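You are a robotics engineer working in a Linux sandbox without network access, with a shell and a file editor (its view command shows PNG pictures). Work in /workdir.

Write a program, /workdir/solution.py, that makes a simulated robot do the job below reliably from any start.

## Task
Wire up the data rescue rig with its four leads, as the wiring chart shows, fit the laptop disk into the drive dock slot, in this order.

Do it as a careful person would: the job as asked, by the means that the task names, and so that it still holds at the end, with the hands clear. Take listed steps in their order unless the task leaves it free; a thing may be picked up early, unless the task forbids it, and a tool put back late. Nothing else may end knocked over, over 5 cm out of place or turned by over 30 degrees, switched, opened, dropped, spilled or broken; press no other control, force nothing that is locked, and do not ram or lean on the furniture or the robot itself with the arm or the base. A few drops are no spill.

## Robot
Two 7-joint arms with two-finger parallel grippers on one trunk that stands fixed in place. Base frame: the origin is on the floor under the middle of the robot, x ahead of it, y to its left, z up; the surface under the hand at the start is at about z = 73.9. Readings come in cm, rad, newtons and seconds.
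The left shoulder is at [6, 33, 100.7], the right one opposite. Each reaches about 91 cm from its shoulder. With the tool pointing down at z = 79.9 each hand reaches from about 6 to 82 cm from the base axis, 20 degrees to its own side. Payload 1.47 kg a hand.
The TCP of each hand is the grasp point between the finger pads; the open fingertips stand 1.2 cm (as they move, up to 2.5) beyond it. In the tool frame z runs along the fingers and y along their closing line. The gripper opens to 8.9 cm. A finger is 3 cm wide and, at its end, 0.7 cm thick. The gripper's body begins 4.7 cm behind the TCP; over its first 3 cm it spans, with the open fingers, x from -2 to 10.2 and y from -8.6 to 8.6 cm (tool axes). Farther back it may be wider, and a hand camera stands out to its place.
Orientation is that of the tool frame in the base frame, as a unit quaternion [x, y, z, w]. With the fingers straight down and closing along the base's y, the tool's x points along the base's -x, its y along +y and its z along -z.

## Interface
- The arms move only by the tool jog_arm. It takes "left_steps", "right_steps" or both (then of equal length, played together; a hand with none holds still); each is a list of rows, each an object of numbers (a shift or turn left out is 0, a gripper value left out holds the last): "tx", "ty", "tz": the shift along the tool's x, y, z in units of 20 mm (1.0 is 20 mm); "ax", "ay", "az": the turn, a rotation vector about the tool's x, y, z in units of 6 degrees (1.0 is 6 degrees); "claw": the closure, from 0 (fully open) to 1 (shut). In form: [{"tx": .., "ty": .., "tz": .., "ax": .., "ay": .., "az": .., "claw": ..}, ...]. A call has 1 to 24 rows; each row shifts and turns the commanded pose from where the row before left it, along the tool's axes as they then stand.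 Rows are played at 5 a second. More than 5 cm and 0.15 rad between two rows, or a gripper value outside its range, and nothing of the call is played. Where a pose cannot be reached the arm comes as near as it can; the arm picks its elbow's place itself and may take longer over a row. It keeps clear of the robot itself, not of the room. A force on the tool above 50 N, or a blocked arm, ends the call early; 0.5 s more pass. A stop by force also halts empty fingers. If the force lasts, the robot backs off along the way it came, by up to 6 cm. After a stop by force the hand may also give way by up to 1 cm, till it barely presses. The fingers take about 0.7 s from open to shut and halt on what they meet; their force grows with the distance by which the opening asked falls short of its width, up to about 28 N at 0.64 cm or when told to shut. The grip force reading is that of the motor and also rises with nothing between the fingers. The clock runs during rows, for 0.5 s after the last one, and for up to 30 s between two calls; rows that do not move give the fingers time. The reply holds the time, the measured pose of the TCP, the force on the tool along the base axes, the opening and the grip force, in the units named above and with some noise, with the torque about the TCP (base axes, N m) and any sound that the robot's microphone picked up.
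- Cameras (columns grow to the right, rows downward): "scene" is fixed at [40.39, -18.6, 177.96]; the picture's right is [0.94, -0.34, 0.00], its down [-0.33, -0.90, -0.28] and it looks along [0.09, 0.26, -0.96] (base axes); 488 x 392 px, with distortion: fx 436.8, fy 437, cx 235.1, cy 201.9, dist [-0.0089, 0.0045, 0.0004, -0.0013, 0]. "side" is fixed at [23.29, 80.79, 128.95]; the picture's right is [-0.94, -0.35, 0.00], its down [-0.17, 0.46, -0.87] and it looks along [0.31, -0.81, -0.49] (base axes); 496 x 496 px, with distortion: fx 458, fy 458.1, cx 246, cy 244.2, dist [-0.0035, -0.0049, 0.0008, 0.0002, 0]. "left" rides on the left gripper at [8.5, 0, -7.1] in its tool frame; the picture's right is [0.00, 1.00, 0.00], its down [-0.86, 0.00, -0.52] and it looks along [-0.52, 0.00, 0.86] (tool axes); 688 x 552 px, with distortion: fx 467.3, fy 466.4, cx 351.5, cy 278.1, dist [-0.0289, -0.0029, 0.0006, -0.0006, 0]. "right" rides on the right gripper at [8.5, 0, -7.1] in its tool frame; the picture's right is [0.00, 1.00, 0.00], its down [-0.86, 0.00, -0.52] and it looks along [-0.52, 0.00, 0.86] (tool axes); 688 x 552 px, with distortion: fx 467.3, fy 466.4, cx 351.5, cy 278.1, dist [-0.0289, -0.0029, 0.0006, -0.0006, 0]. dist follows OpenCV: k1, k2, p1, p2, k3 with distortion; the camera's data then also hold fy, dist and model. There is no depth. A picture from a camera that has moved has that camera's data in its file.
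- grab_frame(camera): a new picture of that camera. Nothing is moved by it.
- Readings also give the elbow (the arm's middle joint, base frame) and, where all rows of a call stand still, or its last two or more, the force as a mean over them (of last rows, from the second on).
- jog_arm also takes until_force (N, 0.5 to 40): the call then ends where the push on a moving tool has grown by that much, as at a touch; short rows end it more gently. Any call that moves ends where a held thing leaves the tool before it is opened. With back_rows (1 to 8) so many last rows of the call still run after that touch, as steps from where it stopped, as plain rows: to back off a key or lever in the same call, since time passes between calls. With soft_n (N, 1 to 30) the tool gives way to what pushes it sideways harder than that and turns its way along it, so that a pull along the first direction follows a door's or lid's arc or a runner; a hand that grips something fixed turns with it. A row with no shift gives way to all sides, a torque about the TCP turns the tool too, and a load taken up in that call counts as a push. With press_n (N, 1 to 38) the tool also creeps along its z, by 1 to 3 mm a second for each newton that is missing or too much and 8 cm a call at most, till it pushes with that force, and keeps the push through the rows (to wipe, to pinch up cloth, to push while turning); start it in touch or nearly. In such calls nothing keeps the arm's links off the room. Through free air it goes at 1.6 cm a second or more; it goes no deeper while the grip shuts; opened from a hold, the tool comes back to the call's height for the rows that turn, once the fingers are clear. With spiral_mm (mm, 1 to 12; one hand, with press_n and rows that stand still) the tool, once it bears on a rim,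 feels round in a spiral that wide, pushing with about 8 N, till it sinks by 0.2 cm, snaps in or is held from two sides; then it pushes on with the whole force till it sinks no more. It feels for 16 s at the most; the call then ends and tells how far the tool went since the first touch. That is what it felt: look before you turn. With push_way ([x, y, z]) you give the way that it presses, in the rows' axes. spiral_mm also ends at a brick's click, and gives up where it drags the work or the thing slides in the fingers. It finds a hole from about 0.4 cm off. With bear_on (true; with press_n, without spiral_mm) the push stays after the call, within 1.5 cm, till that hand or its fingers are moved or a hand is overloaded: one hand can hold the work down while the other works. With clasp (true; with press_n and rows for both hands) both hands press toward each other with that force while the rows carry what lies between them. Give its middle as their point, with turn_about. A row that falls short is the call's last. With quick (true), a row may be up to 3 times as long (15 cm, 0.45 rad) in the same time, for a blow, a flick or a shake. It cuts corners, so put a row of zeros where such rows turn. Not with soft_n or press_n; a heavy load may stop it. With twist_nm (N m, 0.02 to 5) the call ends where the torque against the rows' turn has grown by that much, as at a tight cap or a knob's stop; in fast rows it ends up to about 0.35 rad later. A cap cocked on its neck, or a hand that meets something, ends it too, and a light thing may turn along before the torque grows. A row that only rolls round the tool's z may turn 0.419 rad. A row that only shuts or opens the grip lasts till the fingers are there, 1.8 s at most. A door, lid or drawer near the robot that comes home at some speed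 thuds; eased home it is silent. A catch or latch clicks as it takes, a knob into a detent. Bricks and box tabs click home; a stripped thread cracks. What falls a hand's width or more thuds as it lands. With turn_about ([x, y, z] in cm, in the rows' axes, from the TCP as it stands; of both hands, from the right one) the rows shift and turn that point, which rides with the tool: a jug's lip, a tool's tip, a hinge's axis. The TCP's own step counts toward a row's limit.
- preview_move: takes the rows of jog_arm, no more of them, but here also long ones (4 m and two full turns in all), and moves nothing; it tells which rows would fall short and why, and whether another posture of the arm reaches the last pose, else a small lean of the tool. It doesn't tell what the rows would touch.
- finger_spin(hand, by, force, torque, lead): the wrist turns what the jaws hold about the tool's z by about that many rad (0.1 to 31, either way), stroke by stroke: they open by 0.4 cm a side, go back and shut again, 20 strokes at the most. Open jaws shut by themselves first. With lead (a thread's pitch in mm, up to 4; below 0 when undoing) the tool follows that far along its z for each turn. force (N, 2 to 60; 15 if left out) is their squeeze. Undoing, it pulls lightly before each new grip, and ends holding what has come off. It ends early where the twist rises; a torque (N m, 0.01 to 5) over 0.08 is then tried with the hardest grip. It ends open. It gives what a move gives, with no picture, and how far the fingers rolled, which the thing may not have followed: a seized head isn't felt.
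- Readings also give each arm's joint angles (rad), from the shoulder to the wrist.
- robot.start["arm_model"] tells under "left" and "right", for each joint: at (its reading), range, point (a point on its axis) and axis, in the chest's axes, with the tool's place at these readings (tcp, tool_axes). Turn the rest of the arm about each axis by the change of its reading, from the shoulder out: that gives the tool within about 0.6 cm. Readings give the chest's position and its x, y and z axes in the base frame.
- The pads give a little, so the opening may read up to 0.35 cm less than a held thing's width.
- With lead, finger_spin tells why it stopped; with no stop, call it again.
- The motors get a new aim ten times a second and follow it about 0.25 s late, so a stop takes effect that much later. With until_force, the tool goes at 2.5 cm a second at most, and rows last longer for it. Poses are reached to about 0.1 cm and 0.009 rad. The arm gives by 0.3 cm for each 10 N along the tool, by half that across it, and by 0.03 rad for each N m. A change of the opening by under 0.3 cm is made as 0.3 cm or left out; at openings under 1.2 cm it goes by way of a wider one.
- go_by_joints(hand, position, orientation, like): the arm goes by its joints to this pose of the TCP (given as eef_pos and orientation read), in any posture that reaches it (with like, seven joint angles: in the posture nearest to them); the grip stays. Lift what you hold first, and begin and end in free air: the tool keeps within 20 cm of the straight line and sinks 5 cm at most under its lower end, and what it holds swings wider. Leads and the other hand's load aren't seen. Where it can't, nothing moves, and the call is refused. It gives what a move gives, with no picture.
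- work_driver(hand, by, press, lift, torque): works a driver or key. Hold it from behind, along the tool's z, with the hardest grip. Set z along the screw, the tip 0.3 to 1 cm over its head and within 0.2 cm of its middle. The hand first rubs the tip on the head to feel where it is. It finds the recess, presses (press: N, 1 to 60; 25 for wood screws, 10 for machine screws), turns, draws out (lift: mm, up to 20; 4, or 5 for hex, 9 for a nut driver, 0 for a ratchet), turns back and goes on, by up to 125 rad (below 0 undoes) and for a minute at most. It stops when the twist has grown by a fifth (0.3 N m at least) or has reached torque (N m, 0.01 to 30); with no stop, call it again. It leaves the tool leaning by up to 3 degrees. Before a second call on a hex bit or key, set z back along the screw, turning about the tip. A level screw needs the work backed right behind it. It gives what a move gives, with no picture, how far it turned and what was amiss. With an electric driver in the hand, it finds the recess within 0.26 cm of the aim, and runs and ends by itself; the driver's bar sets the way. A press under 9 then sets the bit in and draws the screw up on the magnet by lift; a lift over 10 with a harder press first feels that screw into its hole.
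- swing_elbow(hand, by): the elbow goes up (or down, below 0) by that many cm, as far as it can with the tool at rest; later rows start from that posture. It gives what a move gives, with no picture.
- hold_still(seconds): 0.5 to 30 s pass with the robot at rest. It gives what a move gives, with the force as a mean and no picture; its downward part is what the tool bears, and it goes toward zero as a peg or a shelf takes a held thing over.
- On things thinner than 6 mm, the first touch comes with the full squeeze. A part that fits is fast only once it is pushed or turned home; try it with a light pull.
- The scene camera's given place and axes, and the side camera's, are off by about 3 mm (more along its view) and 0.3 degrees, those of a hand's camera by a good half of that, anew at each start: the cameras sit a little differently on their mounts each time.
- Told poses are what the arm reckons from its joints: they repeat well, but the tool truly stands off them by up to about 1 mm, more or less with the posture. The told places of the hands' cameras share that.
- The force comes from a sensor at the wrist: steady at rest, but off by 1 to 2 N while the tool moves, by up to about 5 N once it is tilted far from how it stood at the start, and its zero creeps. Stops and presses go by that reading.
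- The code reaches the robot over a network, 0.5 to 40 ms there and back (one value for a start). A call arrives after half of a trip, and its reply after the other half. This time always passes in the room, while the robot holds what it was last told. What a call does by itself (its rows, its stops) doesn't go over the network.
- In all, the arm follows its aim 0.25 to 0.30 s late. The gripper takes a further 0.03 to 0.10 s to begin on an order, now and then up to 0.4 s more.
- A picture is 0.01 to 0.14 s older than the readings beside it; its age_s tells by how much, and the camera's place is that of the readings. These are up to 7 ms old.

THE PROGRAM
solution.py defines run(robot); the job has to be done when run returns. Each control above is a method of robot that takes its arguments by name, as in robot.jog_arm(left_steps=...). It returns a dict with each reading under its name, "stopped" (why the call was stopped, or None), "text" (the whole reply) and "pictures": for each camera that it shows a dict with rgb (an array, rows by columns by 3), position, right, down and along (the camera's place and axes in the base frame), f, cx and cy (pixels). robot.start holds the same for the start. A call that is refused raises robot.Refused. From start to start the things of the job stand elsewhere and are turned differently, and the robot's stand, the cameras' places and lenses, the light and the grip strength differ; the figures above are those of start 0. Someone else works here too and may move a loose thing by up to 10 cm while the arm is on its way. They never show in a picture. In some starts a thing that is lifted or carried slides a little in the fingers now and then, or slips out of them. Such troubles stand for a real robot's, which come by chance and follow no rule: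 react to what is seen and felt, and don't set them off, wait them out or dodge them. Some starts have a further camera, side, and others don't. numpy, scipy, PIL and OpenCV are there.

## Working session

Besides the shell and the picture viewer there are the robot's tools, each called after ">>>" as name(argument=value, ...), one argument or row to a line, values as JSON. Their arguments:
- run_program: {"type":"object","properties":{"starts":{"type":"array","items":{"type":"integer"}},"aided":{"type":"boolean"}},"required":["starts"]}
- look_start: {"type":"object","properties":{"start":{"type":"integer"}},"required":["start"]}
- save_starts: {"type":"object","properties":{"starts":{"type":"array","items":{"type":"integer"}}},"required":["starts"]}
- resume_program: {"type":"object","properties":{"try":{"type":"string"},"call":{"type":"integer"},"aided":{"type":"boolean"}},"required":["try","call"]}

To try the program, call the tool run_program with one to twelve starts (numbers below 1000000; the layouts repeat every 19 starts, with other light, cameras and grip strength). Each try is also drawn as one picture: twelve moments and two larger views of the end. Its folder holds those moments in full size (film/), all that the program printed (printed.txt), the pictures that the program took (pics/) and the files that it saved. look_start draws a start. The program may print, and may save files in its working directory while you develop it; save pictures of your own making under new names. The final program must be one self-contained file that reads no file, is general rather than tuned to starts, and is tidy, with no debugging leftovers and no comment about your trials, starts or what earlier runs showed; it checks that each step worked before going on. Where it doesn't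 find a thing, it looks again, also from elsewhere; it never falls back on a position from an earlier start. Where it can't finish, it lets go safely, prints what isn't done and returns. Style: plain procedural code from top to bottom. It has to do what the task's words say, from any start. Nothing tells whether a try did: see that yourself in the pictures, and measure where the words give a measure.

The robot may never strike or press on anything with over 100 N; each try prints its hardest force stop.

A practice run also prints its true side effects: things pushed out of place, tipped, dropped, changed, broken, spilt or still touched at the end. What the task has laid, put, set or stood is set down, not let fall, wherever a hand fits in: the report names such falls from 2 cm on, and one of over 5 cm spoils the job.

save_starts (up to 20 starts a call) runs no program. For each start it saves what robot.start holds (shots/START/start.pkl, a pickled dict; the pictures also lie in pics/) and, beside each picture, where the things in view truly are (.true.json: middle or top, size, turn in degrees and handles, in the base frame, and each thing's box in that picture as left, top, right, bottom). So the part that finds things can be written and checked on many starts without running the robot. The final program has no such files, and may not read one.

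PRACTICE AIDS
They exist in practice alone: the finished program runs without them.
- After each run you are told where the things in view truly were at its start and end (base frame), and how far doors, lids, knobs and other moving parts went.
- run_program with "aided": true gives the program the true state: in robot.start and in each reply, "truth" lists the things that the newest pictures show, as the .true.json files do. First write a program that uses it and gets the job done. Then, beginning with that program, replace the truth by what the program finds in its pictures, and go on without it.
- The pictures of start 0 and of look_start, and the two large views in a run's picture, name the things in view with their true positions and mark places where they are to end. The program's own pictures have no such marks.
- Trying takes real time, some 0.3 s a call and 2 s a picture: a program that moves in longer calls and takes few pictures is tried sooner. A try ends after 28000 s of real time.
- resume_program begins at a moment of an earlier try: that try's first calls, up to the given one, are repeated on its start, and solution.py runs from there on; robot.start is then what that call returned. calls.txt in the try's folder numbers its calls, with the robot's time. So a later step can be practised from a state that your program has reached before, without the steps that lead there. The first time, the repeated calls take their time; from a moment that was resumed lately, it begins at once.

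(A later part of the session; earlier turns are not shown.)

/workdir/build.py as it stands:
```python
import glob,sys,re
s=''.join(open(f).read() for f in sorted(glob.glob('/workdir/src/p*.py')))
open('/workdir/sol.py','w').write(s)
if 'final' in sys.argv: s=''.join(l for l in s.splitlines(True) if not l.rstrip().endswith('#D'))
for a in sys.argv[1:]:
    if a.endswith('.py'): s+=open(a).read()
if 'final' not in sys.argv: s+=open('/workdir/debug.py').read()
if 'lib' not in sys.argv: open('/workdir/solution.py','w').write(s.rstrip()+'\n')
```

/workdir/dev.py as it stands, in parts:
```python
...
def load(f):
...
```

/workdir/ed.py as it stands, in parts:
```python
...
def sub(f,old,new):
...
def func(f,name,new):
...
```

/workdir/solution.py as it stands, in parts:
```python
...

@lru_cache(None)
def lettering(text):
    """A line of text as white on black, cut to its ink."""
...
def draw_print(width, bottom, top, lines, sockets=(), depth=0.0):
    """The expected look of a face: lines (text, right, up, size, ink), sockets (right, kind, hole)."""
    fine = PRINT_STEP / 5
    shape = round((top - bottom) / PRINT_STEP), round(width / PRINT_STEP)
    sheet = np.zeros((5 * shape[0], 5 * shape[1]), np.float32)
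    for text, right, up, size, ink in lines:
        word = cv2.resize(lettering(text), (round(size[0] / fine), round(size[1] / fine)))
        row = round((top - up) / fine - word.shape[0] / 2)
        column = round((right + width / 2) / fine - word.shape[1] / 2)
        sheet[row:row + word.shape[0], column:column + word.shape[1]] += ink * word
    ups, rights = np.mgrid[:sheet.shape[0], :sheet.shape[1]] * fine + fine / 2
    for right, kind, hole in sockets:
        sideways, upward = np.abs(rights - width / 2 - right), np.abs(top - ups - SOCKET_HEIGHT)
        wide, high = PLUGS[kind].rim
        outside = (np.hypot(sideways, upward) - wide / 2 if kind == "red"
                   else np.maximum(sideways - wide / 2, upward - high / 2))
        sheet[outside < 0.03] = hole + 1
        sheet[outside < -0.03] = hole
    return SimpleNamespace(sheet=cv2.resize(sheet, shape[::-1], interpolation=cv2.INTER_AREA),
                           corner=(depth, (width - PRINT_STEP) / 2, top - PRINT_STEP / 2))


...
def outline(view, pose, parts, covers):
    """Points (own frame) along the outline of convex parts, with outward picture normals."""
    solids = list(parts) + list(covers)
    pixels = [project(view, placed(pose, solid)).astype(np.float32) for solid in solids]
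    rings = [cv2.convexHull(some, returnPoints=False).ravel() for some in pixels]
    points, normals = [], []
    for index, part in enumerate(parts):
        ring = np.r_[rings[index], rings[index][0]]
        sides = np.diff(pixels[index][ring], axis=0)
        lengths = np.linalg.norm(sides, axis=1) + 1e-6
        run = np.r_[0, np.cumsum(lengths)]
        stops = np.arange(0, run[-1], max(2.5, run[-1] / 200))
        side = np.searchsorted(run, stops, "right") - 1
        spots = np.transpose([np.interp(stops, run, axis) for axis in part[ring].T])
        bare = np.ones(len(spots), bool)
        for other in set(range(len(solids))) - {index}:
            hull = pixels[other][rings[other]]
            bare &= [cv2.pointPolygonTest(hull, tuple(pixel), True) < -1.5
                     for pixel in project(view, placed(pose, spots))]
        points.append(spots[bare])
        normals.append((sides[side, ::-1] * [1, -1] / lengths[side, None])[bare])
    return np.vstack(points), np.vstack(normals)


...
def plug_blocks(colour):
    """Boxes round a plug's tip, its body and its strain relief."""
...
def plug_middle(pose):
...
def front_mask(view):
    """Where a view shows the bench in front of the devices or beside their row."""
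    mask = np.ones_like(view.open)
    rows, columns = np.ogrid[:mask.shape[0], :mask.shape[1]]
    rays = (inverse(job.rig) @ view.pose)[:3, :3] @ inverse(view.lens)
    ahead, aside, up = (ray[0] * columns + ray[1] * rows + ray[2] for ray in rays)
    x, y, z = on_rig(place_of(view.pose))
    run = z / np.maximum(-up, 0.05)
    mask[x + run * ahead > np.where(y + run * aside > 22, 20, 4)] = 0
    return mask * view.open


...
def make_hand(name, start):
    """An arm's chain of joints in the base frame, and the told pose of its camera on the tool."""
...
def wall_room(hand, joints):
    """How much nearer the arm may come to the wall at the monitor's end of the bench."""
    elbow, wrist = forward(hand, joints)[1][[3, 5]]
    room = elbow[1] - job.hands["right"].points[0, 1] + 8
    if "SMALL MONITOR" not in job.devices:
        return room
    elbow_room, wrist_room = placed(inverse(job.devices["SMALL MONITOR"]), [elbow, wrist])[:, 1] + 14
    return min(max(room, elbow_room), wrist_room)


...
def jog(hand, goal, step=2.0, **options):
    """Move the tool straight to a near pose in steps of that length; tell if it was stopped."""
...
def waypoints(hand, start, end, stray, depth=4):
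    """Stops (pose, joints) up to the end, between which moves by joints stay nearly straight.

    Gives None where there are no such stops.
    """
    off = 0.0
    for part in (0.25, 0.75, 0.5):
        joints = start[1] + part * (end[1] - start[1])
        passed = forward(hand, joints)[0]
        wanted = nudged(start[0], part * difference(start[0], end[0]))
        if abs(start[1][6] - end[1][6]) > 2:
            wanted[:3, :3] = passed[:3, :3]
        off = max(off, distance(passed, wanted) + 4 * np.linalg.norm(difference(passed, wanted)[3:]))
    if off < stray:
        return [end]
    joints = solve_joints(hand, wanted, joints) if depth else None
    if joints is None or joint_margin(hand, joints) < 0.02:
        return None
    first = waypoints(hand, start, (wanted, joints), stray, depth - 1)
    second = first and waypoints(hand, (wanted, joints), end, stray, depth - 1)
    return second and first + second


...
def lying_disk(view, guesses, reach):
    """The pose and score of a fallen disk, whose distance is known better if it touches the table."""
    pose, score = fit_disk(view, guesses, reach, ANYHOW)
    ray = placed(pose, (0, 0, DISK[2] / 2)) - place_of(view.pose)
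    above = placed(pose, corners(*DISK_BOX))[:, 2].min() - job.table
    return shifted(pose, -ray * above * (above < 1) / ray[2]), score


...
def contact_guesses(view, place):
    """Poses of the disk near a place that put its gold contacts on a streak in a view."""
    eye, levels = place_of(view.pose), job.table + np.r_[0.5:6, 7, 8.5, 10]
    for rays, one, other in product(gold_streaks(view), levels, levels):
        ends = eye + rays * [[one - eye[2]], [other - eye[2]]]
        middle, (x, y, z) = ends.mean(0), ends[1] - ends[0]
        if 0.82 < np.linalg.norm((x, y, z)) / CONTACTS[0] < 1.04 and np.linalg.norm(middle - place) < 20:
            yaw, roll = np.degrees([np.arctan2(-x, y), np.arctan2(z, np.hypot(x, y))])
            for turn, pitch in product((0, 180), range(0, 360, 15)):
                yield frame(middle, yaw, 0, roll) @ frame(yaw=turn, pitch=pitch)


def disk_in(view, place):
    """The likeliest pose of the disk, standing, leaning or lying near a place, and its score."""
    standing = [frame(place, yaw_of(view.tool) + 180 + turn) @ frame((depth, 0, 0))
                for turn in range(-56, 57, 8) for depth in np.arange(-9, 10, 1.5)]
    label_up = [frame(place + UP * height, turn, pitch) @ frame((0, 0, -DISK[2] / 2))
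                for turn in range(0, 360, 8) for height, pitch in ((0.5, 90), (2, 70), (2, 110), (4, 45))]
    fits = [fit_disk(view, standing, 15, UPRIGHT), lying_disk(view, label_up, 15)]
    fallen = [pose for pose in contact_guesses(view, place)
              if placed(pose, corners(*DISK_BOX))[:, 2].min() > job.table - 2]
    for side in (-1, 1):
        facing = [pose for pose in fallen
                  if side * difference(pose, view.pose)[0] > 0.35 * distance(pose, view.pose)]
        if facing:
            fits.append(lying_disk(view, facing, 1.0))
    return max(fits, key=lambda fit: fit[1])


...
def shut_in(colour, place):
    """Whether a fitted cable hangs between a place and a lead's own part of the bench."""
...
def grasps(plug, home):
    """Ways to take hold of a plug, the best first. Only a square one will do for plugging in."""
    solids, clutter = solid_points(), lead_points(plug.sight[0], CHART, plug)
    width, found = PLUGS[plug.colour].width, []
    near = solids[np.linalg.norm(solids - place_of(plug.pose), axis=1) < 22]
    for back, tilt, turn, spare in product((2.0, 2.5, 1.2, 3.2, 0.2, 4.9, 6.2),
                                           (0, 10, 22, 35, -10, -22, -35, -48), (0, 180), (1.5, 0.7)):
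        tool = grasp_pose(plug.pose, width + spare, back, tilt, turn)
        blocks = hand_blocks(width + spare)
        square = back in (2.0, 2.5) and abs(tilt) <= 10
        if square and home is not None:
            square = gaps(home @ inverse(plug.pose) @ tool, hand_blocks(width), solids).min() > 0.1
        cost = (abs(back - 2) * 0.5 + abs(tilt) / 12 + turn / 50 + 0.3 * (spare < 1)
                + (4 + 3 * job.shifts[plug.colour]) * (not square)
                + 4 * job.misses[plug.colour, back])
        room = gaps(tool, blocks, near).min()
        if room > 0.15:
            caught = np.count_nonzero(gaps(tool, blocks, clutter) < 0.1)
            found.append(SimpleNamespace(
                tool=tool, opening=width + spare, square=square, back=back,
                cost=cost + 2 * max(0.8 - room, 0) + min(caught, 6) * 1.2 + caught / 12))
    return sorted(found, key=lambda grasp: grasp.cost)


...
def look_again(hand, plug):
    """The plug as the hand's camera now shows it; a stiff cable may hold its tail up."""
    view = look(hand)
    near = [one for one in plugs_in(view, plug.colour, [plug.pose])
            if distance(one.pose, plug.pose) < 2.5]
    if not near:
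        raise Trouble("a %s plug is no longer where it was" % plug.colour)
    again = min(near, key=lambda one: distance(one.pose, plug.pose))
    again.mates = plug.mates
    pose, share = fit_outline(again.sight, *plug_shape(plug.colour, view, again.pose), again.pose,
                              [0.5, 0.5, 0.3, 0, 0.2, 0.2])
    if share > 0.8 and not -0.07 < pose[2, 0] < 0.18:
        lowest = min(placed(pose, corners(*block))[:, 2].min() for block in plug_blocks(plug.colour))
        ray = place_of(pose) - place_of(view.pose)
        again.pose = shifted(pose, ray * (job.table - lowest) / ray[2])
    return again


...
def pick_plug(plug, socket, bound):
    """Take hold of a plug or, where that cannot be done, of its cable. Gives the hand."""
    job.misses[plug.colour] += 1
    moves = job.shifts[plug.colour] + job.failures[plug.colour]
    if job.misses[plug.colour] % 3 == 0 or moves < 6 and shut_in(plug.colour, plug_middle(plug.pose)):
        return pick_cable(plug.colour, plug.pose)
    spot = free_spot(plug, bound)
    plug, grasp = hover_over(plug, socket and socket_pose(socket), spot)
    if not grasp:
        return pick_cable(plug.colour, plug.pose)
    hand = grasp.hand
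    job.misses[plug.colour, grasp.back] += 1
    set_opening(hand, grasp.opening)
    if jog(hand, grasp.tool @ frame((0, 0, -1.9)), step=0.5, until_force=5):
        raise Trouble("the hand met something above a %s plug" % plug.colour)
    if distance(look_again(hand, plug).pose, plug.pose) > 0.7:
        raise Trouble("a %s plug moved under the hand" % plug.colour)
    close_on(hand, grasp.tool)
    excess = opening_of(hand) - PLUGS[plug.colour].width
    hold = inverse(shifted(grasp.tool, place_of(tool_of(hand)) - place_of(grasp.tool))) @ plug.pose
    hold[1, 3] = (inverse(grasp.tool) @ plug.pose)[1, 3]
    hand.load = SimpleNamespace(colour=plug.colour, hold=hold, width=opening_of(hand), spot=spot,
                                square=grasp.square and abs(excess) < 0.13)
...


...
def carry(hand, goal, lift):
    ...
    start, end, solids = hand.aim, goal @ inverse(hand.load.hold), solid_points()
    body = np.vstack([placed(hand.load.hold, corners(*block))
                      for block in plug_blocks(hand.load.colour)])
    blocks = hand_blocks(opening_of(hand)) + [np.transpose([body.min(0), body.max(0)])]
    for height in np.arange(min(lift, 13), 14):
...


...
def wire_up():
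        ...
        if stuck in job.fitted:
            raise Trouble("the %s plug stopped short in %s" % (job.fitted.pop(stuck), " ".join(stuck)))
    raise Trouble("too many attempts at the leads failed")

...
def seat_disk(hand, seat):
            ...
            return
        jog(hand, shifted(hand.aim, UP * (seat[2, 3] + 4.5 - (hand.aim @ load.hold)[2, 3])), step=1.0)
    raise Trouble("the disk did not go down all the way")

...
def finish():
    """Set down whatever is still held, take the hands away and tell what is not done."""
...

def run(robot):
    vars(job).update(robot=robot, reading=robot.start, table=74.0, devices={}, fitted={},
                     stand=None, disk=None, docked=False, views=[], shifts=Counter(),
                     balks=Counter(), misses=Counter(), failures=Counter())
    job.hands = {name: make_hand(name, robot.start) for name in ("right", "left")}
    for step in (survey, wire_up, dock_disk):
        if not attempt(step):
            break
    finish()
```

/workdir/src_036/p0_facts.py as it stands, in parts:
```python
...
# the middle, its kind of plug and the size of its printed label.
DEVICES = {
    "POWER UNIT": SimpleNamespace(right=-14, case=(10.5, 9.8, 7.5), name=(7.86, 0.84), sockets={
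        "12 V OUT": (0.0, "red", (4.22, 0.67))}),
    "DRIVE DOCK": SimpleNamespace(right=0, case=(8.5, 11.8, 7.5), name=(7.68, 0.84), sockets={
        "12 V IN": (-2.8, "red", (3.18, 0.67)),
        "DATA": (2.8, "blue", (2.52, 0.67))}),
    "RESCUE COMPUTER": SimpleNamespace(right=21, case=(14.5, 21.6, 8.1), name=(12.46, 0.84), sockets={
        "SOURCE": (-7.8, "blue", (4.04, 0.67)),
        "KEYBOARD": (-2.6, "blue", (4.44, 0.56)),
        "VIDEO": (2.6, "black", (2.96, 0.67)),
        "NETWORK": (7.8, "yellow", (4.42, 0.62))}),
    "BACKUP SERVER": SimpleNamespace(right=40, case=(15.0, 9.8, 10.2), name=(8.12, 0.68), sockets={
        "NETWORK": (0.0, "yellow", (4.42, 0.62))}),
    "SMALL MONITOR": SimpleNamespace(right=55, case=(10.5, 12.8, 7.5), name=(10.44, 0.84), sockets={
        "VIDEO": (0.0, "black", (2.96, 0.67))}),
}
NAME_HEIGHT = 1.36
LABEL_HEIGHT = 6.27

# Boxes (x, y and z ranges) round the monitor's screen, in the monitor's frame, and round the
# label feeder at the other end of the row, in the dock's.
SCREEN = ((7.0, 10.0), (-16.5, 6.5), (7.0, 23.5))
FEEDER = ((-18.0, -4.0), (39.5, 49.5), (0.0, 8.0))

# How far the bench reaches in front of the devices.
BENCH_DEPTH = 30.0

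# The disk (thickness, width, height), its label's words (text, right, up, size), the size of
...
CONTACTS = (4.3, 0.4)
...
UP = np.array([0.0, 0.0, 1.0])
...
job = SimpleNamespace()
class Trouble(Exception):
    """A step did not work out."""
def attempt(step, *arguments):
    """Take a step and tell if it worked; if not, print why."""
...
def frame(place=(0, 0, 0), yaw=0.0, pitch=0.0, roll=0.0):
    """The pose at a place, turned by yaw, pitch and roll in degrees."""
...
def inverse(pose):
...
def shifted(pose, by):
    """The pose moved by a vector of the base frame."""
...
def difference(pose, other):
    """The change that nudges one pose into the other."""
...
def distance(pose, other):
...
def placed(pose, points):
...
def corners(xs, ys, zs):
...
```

```bash
cd /workdir && python - <<'E'
from ed import *
import re
f='/workdir/src/p0_facts.py'; s=open(f).read()
a=s.index('DEVICES = {'); b=s.index('NAME_HEIGHT')
s=s[:a]+'''DEVICES = {
    "POWER UNIT": SimpleNamespace(
        right=-14, case=(10.5, 9.8, 7.5), name=(7.86, 0.84),
        sockets={"12 V OUT": (0.0, "red", (4.22, 0.67))}),
    "DRIVE DOCK": SimpleNamespace(
        right=0, case=(8.5, 11.8, 7.5), name=(7.68, 0.84),
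        sockets={"12 V IN": (-2.8, "red", (3.18, 0.67)),
                 "DATA": (2.8, "blue", (2.52, 0.67))}),
    "RESCUE COMPUTER": SimpleNamespace(
        right=21, case=(14.5, 21.6, 8.1), name=(12.46, 0.84),
        sockets={"SOURCE": (-7.8, "blue", (4.04, 0.67)),
                 "KEYBOARD": (-2.6, "blue", (4.44, 0.56)),
                 "VIDEO": (2.6, "black", (2.96, 0.67)),
                 "NETWORK": (7.8, "yellow", (4.42, 0.62))}),
    "BACKUP SERVER": SimpleNamespace(
        right=40, case=(15.0, 9.8, 10.2), name=(8.12, 0.68),
        sockets={"NETWORK": (0.0, "yellow", (4.42, 0.62))}),
    "SMALL MONITOR": SimpleNamespace(
        right=55, case=(10.5, 12.8, 7.5), name=(10.44, 0.84),
        sockets={"VIDEO": (0.0, "black", (2.96, 0.67))}),
}
'''+s[b:]
open(f,'w').write(s)
sub('p1','''    """The expected look of a face: lines (text, right, up, size, ink), sockets (right, kind, hole)."""''','''    """How a face looks: lines (text, right, up, size, ink) and sockets (right, kind, hole)."""''')
sub('p1','''        run = np.r_[0, np.cumsum(lengths)]
        stops = np.arange(0, run[-1], max(2.5, run[-1] / 200))
        side = np.searchsorted(run, stops, "right") - 1
        spots = np.transpose([np.interp(stops, run, axis) for axis in part[ring].T])''','''        along = np.r_[0, np.cumsum(lengths)]
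        stops = np.arange(0, along[-1], max(2.5, along[-1] / 200))
        side = np.searchsorted(along, stops, "right") - 1
        spots = np.transpose([np.interp(stops, along, axis) for axis in part[ring].T])''')
sub('p2','''    run = z / np.maximum(-up, 0.05)
    mask[x + run * ahead > np.where(y + run * aside > 22, 20, 4)] = 0''','''    length = z / np.maximum(-up, 0.05)
    mask[x + length * ahead > np.where(y + length * aside > 22, 20, 4)] = 0''')
sub('p3','''    elbow_room, wrist_room = placed(inverse(job.devices["SMALL MONITOR"]), [elbow, wrist])[:, 1] + 14
''','''    wall = job.devices["SMALL MONITOR"] @ frame((0, -14, 0))
    elbow_room, wrist_room = placed(inverse(wall), [elbow, wrist])[:, 1]
''')
sub('p3','''        off = max(off, distance(passed, wanted) + 4 * np.linalg.norm(difference(passed, wanted)[3:]))
''','''        turned = np.linalg.norm(difference(passed, wanted)[3:])
        off = max(off, distance(passed, wanted) + 4 * turned)
''')
sub('p4','''"""The pose and score of a fallen disk, whose distance is known better if it touches the table."""''','''"""The pose and score of a fallen disk; if it touches the table, that gives its distance."""''')
sub('p4','''        if 0.82 < np.linalg.norm((x, y, z)) / CONTACTS[0] < 1.04 and np.linalg.norm(middle - place) < 20:
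''','''        right_length = 0.82 < np.linalg.norm((x, y, z)) / CONTACTS[0] < 1.04
        if right_length and np.linalg.norm(middle - place) < 20:
''')
sub('p4','''                for turn in range(0, 360, 8) for height, pitch in ((0.5, 90), (2, 70), (2, 110), (4, 45))]
''','''                for turn in range(0, 360, 8)
                for height, pitch in ((0.5, 90), (2, 70), (2, 110), (4, 45))]
''')
sub('p5','''    for back, tilt, turn, spare in product((2.0, 2.5, 1.2, 3.2, 0.2, 4.9, 6.2),
                                           (0, 10, 22, 35, -10, -22, -35, -48), (0, 180), (1.5, 0.7)):
''','''    backs, tilts = (2.0, 2.5, 1.2, 3.2, 0.2, 4.9, 6.2), (0, 10, 22, 35, -10, -22, -35, -48)
    for back, tilt, turn, spare in product(backs, tilts, (0, 180), (1.5, 0.7)):
''')
sub('p2','''@lru_cache(None)
def plug_stencils(''','''def plug_corners(colour, pose):
    return np.vstack([placed(pose, corners(*block)) for block in plug_blocks(colour)])


@lru_cache(None)
def plug_stencils(''')
sub('p6','''        lowest = min(placed(pose, corners(*block))[:, 2].min() for block in plug_blocks(plug.colour))
''','''        lowest = plug_corners(plug.colour, pose)[:, 2].min()
''')
sub('p6','''    body = np.vstack([placed(hand.load.hold, corners(*block))
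                      for block in plug_blocks(hand.load.colour)])
''','''    body = plug_corners(hand.load.colour, hand.load.hold)
''')
sub('p6','''    if job.misses[plug.colour] % 3 == 0 or moves < 6 and shut_in(plug.colour, plug_middle(plug.pose)):
''','''    trapped = moves < 6 and shut_in(plug.colour, plug_middle(plug.pose))
    if trapped or job.misses[plug.colour] % 3 == 0:
''')
sub('p6','''            raise Trouble("the %s plug stopped short in %s" % (job.fitted.pop(stuck), " ".join(stuck)))
''','''            colour = job.fitted.pop(stuck)
            raise Trouble("the %s plug stopped short in %s" % (colour, " ".join(stuck)))
''')
sub('p7','''        jog(hand, shifted(hand.aim, UP * (seat[2, 3] + 4.5 - (hand.aim @ load.hold)[2, 3])), step=1.0)
''','''        above = (hand.aim @ load.hold)[2, 3] - seat[2, 3]
        jog(hand, shifted(hand.aim, UP * (4.5 - above)), step=1.0)
''')
func('p7','run','''def run(robot):
    job.robot, job.reading = robot, robot.start
    job.hands = {name: make_hand(name, robot.start) for name in ("right", "left")}
    job.table = TABLE_HEIGHT
    job.devices = {}                 # the pose of each device
    job.stand = job.disk = None      # the poses of the drive stand and of the disk
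    job.views = []                   # the views taken since anything was last touched
    job.fitted = {}                  # the colour of the plug in each socket
    job.docked = False
    job.shifts = Counter()           # how often each lead was laid aside
    job.failures = Counter()         # how often a move with each lead failed
    job.misses = Counter()           # how often each grasp was tried since a move last worked
    job.balks = Counter()            # how much each arm and posture has failed to reach
    try:
        for step in (survey, wire_up, dock_disk):
            if not attempt(step):
                break
    finally:
        finish()
''')
sub('p0','''# How far the bench reaches in front of the devices.
BENCH_DEPTH = 30.0
''','''# Roughly how high the bench is, and how far it reaches in front of the devices.
TABLE_HEIGHT = 74.0
BENCH_DEPTH = 30.0
''')
E
python build.py final; python lint.py; sed -n '/^# The disk$/,$p' solution.py
```

```text
unused top ['run'] dups set()
long []
2149 lines
['print("Note:", trouble)', 'print("Note:", trouble)', 'print("Not done: the %s lead is not in %s" % (colour, " ".join(socket)))', 'print("Not done: the disk is not in the dock")']
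# The disk
# ----------------------------------------------------------------------------------------

def slot_pose():
    return job.devices["DRIVE DOCK"] @ frame(SLOT_FLOOR)


def lifted(pose):
    """The disk's pose over this one, at the height at which it is carried."""
    return shifted(pose, UP * (job.table + 9.7 - placed(pose, corners(*DISK_BOX))[:, 2].min()))


def regrip_seats():
    """Poses for the disk on the bare table between the leads' loops: standing, flat and on edge."""
    lane = np.mean([lane_of(socket) for socket in (CHART["blue"][1], CHART["black"][0])])
    view = look_at(placed(job.rig, (-16, lane, 0)), yaw_of(job.rig), -10, 34)
    if not view:
        return []
    things = np.vstack([solid_points(), lead_points(view, CHART)])
    spots = [job.rig @ frame(place) for place in corners((-20, -18), lane + np.arange(-5, 6), [0])]
    spot = max(spots, key=lambda one: np.linalg.norm((things - place_of(one))[:, :2], axis=1).min())
    flat = DISK[0] / 2, 180 if job.disk[2, 0] > 0 else 0
    on_edge = DISK[1] / 2, 90 if job.disk[2, 1] > 0 else -90
    return [spot @ frame(yaw=yaw) for yaw in (90, -90, 120, -120)] + [
        spot @ frame((0, 0, height), yaw, 90) @ frame((0, 0, -DISK[2] / 2), turn)
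        for height, turn in (flat, on_edge) for yaw in (180, 0, 150, -150, 90, -90)]


def grip_opening(grip):
    """How far the fingers open for a grip, which is the tool's pose in the disk's frame."""
    return abs(grip[:3, 1] @ DISK) + 1.9


def has_room(pose, grip):
    """Whether a hand at a disk points downward, clear of the solid things and of the table."""
    tool, blocks = pose @ grip, gripper_blocks(grip_opening(grip))
    wrist = (-6.0, 6.0), (-6.0, 6.0), (-20.0, -11.0)
    return (tool[2, 2] < -0.55 and placed(tool, corners(*blocks[-1]))[:, 2].min() > job.table + 2
            and fingertip_height(tool, grip_opening(grip)) > -1.2
            and gaps(tool, blocks + [wrist], solid_points()).min() > 0.3)


def edge_grip(tilt=20, up=DISK[2] - 1.6):
    """A grip with a finger at each long edge of the disk and the camera on its label.

    A grip across the disk's face is shallow, to keep off whatever the disk lies on.
    """
    return tool_pose((-1.3 * (tilt > 20), 0, up), 0, tilt)


def disk_grips():
    """Grips by the edges or by the faces, from all sides and either way round."""
    grips = [edge_grip(tilt) for tilt in (20, 40, 55, 75, 95)]
    grips += [edge_grip(tilt, up) for tilt in (70, 90, 115) for up in (5.5, 3.5, 1.8)]
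    grips += [tool_pose((0, 1.3 - DISK[1] / 2, up), 90, tilt)
              for up, tilt in ((8.7, 45), (6.5, 90), (3.5, 90), (3.0, 115))]
    return [frame(yaw=side) @ grip @ frame(yaw=turn)
            for turn, grip, side in product((0, 180), grips, (0, 180))]


def regrips():
    """The (grip, seat) for a fallen disk, the best first.

    A good grip is steep, sees the disk, keeps clear of the leads and has not failed yet.
    A good seat stands the disk up for the slot; the others only give more room for a grip.
    """
    leads, seats, moves = [lead_points(view, CHART) for view in job.views], regrip_seats(), []
    arms = [arm_for_disk(seat, edge_grip(), slot_pose()) for seat in seats]
    for grip in disk_grips():
        tool, blocks = job.disk @ grip, hand_blocks(grip_opening(grip))
        room = min([gaps(tool, blocks, points).min() for points in leads] + [0.6])
        blind = np.linalg.norm(placed(grip, (3, 0, 0)) - (0, 0, DISK[2] / 2))
        cost = tool[2, 2] + 0.1 * blind - 3 * room + 0.8 * job.misses[grip.tobytes()]
        moves += [(cost - 0.7 * round(seat[2, 2]) + (arm[0] / 20 if arm else 0.5), grip, seat)
                  for seat, arm in zip(seats, arms)]
    for _, grip, seat in sorted(moves, key=lambda move: move[0]):
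        yield grip, seat


def arm_for_disk(pose, grip, seat):
    """The (cost, hand, sign of roll) that take the disk from a pose to a seat, or None."""
    if not (has_room(pose, grip) and has_room(seat, grip)):
        return None
    tools = [one @ grip for one in (pose, seat, lifted(pose), lifted(seat))]
    return arm_for(tools + [entry_pose(tools[0])])


def plan_disk():
    """The (hand, sign, grip, seat) that take the disk to the slot or, failing that, nearer."""
    direct = [(edge_grip(), slot_pose())]
    for grip, seat in chain(direct * (job.misses[edge_grip().tobytes()] < 3), regrips(), direct):
        arm = arm_for_disk(job.disk, grip, seat)
        if arm:
            return arm[1], arm[2], grip, seat
    raise Trouble("no hand can get at the disk")


def held_disk(hand):
    """Note how the disk now sits in the fingers, which keep it square and central."""
    check_grip(hand)
    view, label = look(hand), frame((0, 0, 6))
    pose = view.tool @ hand.load.hold
    guesses = [pose @ label @ frame((depth, 0, 0), pitch=pitch) @ inverse(label)
               for depth in (0, -1, 1, 2) for pitch in (0, -12, 12)]
    seen, score = fit_disk(view, guesses, 3.0, [1, 0.3, 1, 0.05, 0.3, 0.05])
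    if score > 0.45 and abs(difference(pose, view.pose)[0]) > 2:
        hand.load.hold = nudged(hand.load.hold, difference(pose, seen) * [1, 0, 1, 0, 1, 0])


def check_disk(view):
    """Note where a close view shows the disk; one along its face tells nothing."""
    if abs(difference(job.disk, view.pose)[0]) < 2:
        return
    if job.disk[2, 2] > 0.999:
        pose, score = fit_disk(view, [job.disk], 2.0, UPRIGHT)
    else:
        pose, score = lying_disk(view, [job.disk], 2.0)
    if score < 0.5:
        raise Trouble("the disk is no longer where it was")
    job.disk = pose


def pick_disk(hand, sign, grip):
    """Take hold of the disk with a grip."""
    rise(hand)
    set_opening(hand, grip_opening(grip))
    fly(hand, job.disk @ grip @ frame((0, 0, -7)), sign)
    check_disk(look(hand))
    tool, width = job.disk @ grip, abs(grip[:3, 1] @ DISK)
    tool = shifted(tool, UP * max(0.1 - fingertip_height(tool, width), 0))
    if any(jog(hand, tool @ frame((0, 0, -back)), step=0.5, until_force=5) for back in (4.5, 0)):
        raise Trouble("the hand met something above the disk")
    set_opening(hand, 0)
    hand.load = SimpleNamespace(hold=inverse(tool) @ job.disk, width=width - 0.3)
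    held_disk(hand)


def draw_out(hand, way):
    """Move the held disk slowly by a vector, and stop if it catches on anything."""
    if jog(hand, shifted(hand.aim, way), step=0.5, until_force=8):
        check_grip(hand)
        raise Trouble("the disk is caught")


def seat_disk(hand, seat):
    """Carry the held disk over a seat, lower it until it rests there and let go of it."""
    load, over = hand.load, lifted(seat)
    way = place_of(over @ inverse(load.hold)) - place_of(hand.aim)
    draw_out(hand, UP * max(way[2], 0.1))
    if job.disk[2, 2] < 0.9:
        draw_out(hand, way * (0.5, 0.5, 0))
    held_disk(hand)
    travel(hand, over @ inverse(load.hold), stray=0.5)
    for ahead, aside in ((0, 0), (-0.2, 0), (0.2, 0), (-0.4, 0), (0.4, 0), (0, 0.2), (0, -0.2)):
        held_disk(hand)
        home = seat @ frame((ahead, aside, 0)) @ inverse(load.hold)
        settle(hand, shifted(home, 3.8 * UP))
        for _ in push_in(hand, shifted(home, -0.5 * UP), -UP, 12):
            check_grip(hand)
        ease_off(hand)
        held_disk(hand)
        if (tool_of(hand) @ load.hold)[2, 3] < seat[2, 3] + 0.5:
            set_opening(hand, opening_of(hand) + 1)
            let_go(hand)
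            job.disk = seat
            return
        above = (hand.aim @ load.hold)[2, 3] - seat[2, 3]
        jog(hand, shifted(hand.aim, UP * (4.5 - above)), step=1.0)
    raise Trouble("the disk did not go down all the way")


def disk_is_docked():
    slot = slot_pose()
    view = look_at(placed(slot, (0, 0, 6)), yaw_of(slot), 20, 22)
    if not view:
        return False
    pose, score = fit_print(view, disk_print(), slot, [0, 0.3, 1, 0, 0, 0])
    return score > 0.5 and distance(pose, slot) < 0.4


def move_disk(hand, sign, grip, seat):
    """Take the disk to a seat, or else back to where it was. Gives the place to look for it."""
    job.misses[grip.tobytes()] += 1
    job.views = []
    if attempt(pick_disk, hand, sign, grip) and attempt(seat_disk, hand, seat):
        job.misses.clear()
    if hand.load and opening_of(hand) > hand.load.width:
        attempt(seat_disk, hand, job.disk)
    if not hand.load:
        return placed(job.disk, (0, 0, DISK[2] / 2))
    if opening_of(hand) >= EMPTY:
        put_down(hand)
    hand.load = None
    return place_of(hand.aim)


def dock_disk():
    """Fit the disk into the dock's slot, and see that it stands on the slot's floor."""
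    for _ in range(10):
        last = move_disk(*plan_disk())
        if disk_is_docked():
            job.docked = True
            return
        find_disk_again(last)
        wire_up()
    raise Trouble("too many attempts at the disk failed")


# ----------------------------------------------------------------------------------------
# The job
# ----------------------------------------------------------------------------------------

def survey():
    """Find how the hands' cameras sit, and where the rig and the disk are."""
    for hand in job.hands.values():
        calibrate_camera(hand)
    start_views = [hand_view(job.hands[name], job.robot.start["pictures"][name])
                   for name in ("left", "right")]
    find_rig(start_views)
    find_disk(start_views[:1])


def finish():
    """Set down whatever is still held, take the hands away and tell what is not done."""
    for hand in job.hands.values():
        if hand.load and opening_of(hand) >= EMPTY:
            attempt(put_down, hand)
        attempt(park, hand)
    for colour in CHART:
        for socket in open_sockets(colour):
            print("Not done: the %s lead is not in %s" % (colour, " ".join(socket)))
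    if not job.docked:
        print("Not done: the disk is not in the dock")


def run(robot):
    job.robot, job.reading = robot, robot.start
    job.hands = {name: make_hand(name, robot.start) for name in ("right", "left")}
    job.table = TABLE_HEIGHT
    job.devices = {}                 # the pose of each device
    job.stand = job.disk = None      # the poses of the drive stand and of the disk
    job.views = []                   # the views taken since anything was last touched
    job.fitted = {}                  # the colour of the plug in each socket
    job.docked = False
    job.shifts = Counter()           # how often each lead was laid aside
    job.failures = Counter()         # how often a move with each lead failed
    job.misses = Counter()           # how often each grasp was tried since a move last worked
    job.balks = Counter()            # how much each arm and posture has failed to reach
    try:
        for step in (survey, wire_up, dock_disk):
            if not attempt(step):
                break
    finally:
        finish()
```

```bash
cd /workdir && python build.py final && python lint.py && wc -l solution.py && ls runs | tail -30 && sed -n 1,140p solution.py
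```

```text
unused top ['run'] dups set()
long []
2149 lines
['print("Note:", trouble)', 'print("Note:", trouble)', 'print("Not done: the %s lead is not in %s" % (colour, " ".join(socket)))', 'print("Not done: the disk is not in the dock")']
2149 solution.py
036_start156
036_start157
036_start158
036_start159
036_start160
036_start161
037_start162
037_start163
037_start164
037_start165
037_start166
037_start167
037_start168
037_start169
037_start170
037_start171
037_start172
037_start173
038_start174
038_start175
038_start176
038_start177
038_start178
038_start179
038_start180
038_start181
038_start182
038_start183
038_start184
038_start185
"""Wire up the data rescue rig with its four leads, then fit the laptop disk into the dock.

Lengths are in cm, forces in N, and poses are 4 x 4 matrices in the base frame.
A device's frame lies on the table under the middle of its front, x pointing into it.
A plug's frame lies in the middle of its shoulder, x along the metal tip.
The disk's frame lies in the middle of its contact edge, z up, the label facing -x.
"""
from collections import Counter
from functools import lru_cache
from itertools import chain, product
from types import SimpleNamespace

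import cv2
import numpy as np
from PIL import Image, ImageDraw, ImageFont
from scipy.ndimage import map_coordinates
from scipy.spatial.transform import Rotation

# ----------------------------------------------------------------------------------------
# The things of the job
# ----------------------------------------------------------------------------------------

# The wiring chart: each lead and the two sockets that it joins.
CHART = {
    "red": (("POWER UNIT", "12 V OUT"), ("DRIVE DOCK", "12 V IN")),
    "blue": (("DRIVE DOCK", "DATA"), ("RESCUE COMPUTER", "SOURCE")),
    "yellow": (("RESCUE COMPUTER", "NETWORK"), ("BACKUP SERVER", "NETWORK")),
    "black": (("RESCUE COMPUTER", "VIDEO"), ("SMALL MONITOR", "VIDEO")),
}

# A plug's body (width, thickness), the length of its tip, and its socket's rim (width, height).
PLUGS = {
    "red": SimpleNamespace(width=1.2, thick=1.2, tip=1.0, rim=(0.72, 0.72)),
    "blue": SimpleNamespace(width=1.7, thick=1.0, tip=0.9, rim=(1.41, 0.66)),
    "yellow": SimpleNamespace(width=1.6, thick=1.4, tip=1.3, rim=(1.38, 1.01)),
    "black": SimpleNamespace(width=2.1, thick=1.1, tip=0.9, rim=(1.61, 0.66)),
}
BODY_LENGTH = 3.0
RELIEF_LENGTH = 1.0
SOCKET_HEIGHT = 4.5

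# How far apart a lead's two plugs may be while its cable is still slack.
SPANS = {"red": 22.0, "blue": 22.0, "yellow": 22.0, "black": 34.0}

# For a device: how far to the right of the dock to look for it first, its case (depth, width,
# height) and the size of its printed name. For each of its sockets: its place to the right of
# the middle, its kind of plug and the size of its printed label.
DEVICES = {
    "POWER UNIT": SimpleNamespace(
        right=-14, case=(10.5, 9.8, 7.5), name=(7.86, 0.84),
        sockets={"12 V OUT": (0.0, "red", (4.22, 0.67))}),
    "DRIVE DOCK": SimpleNamespace(
        right=0, case=(8.5, 11.8, 7.5), name=(7.68, 0.84),
        sockets={"12 V IN": (-2.8, "red", (3.18, 0.67)),
                 "DATA": (2.8, "blue", (2.52, 0.67))}),
    "RESCUE COMPUTER": SimpleNamespace(
        right=21, case=(14.5, 21.6, 8.1), name=(12.46, 0.84),
        sockets={"SOURCE": (-7.8, "blue", (4.04, 0.67)),
                 "KEYBOARD": (-2.6, "blue", (4.44, 0.56)),
                 "VIDEO": (2.6, "black", (2.96, 0.67)),
                 "NETWORK": (7.8, "yellow", (4.42, 0.62))}),
    "BACKUP SERVER": SimpleNamespace(
        right=40, case=(15.0, 9.8, 10.2), name=(8.12, 0.68),
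        sockets={"NETWORK": (0.0, "yellow", (4.42, 0.62))}),
    "SMALL MONITOR": SimpleNamespace(
        right=55, case=(10.5, 12.8, 7.5), name=(10.44, 0.84),
        sockets={"VIDEO": (0.0, "black", (2.96, 0.67))}),
}
NAME_HEIGHT = 1.36
LABEL_HEIGHT = 6.27

# Boxes (x, y and z ranges) round the monitor's screen, in the monitor's frame, and round the
# label feeder at the other end of the row, in the dock's.
SCREEN = ((7.0, 10.0), (-16.5, 6.5), (7.0, 23.5))
FEEDER = ((-18.0, -4.0), (39.5, 49.5), (0.0, 8.0))

# Roughly how high the bench is, and how far it reaches in front of the devices.
TABLE_HEIGHT = 74.0
BENCH_DEPTH = 30.0

# The disk (thickness, width, height), its label's words (text, right, up, size), the size of
# its contacts' frame, and the floor of the dock's slot in the dock's frame.
DISK = (0.95, 7.0, 10.0)
DISK_LABEL = (("Skerrytek", 0.05, 8.14, (4.48, 0.9)),
              ("500", -1.11, 6.88, (2.09, 0.96)), ("GB", 1.24, 6.89, (1.77, 0.96)),
              ("Ticket", -0.87, 5.65, (3.27, 0.97)), ("44", 1.79, 5.61, (1.35, 0.9)),
              ("Copy", -1.43, 4.39, (2.02, 0.82)), ("all", 0.27, 4.48, (0.87, 0.66)),
              ("files", 1.7, 4.49, (1.53, 0.69)))
CONTACTS = (4.3, 0.4)
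DISK_BOX = ((-0.5, 0.5), (-3.5, 3.5), (0.0, 10.0))
STAND = (((-3.0, 3.0), (-4.8, 4.8), (-0.7, -0.2)), ((-1.6, 1.6), (-4.5, 4.5), (-0.7, 2.1)))
SLOT_FLOOR = (5.32, 0.0, 4.4)

FULL_OPENING = 8.9
EMPTY = 0.1
UP = np.array([0.0, 0.0, 1.0])

# What is known of the robot and the room; run() fills it in.
job = SimpleNamespace()


class Trouble(Exception):
    """A step did not work out."""


def attempt(step, *arguments):
    """Take a step and tell if it worked; if not, print why."""
    try:
        step(*arguments)
    except (Trouble, job.robot.Refused) as trouble:
        print("Note:", trouble)
        return False
    return True


# ----------------------------------------------------------------------------------------
# Geometry
# ----------------------------------------------------------------------------------------

def turn_matrix(vector):
    return cv2.Rodrigues(np.asarray(vector, float))[0]


def turn_vector(matrix):
    return Rotation.from_matrix(matrix[:3, :3]).as_rotvec()


def frame(place=(0, 0, 0), yaw=0.0, pitch=0.0, roll=0.0):
    """The pose at a place, turned by yaw, pitch and roll in degrees."""
    pose = np.eye(4)
    pose[:3, :3] = Rotation.from_euler("ZYX", [yaw, pitch, roll], degrees=True).as_matrix()
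    pose[:3, 3] = place
    return pose


def inverse(pose):
    return np.linalg.inv(pose)


def place_of(pose):
```

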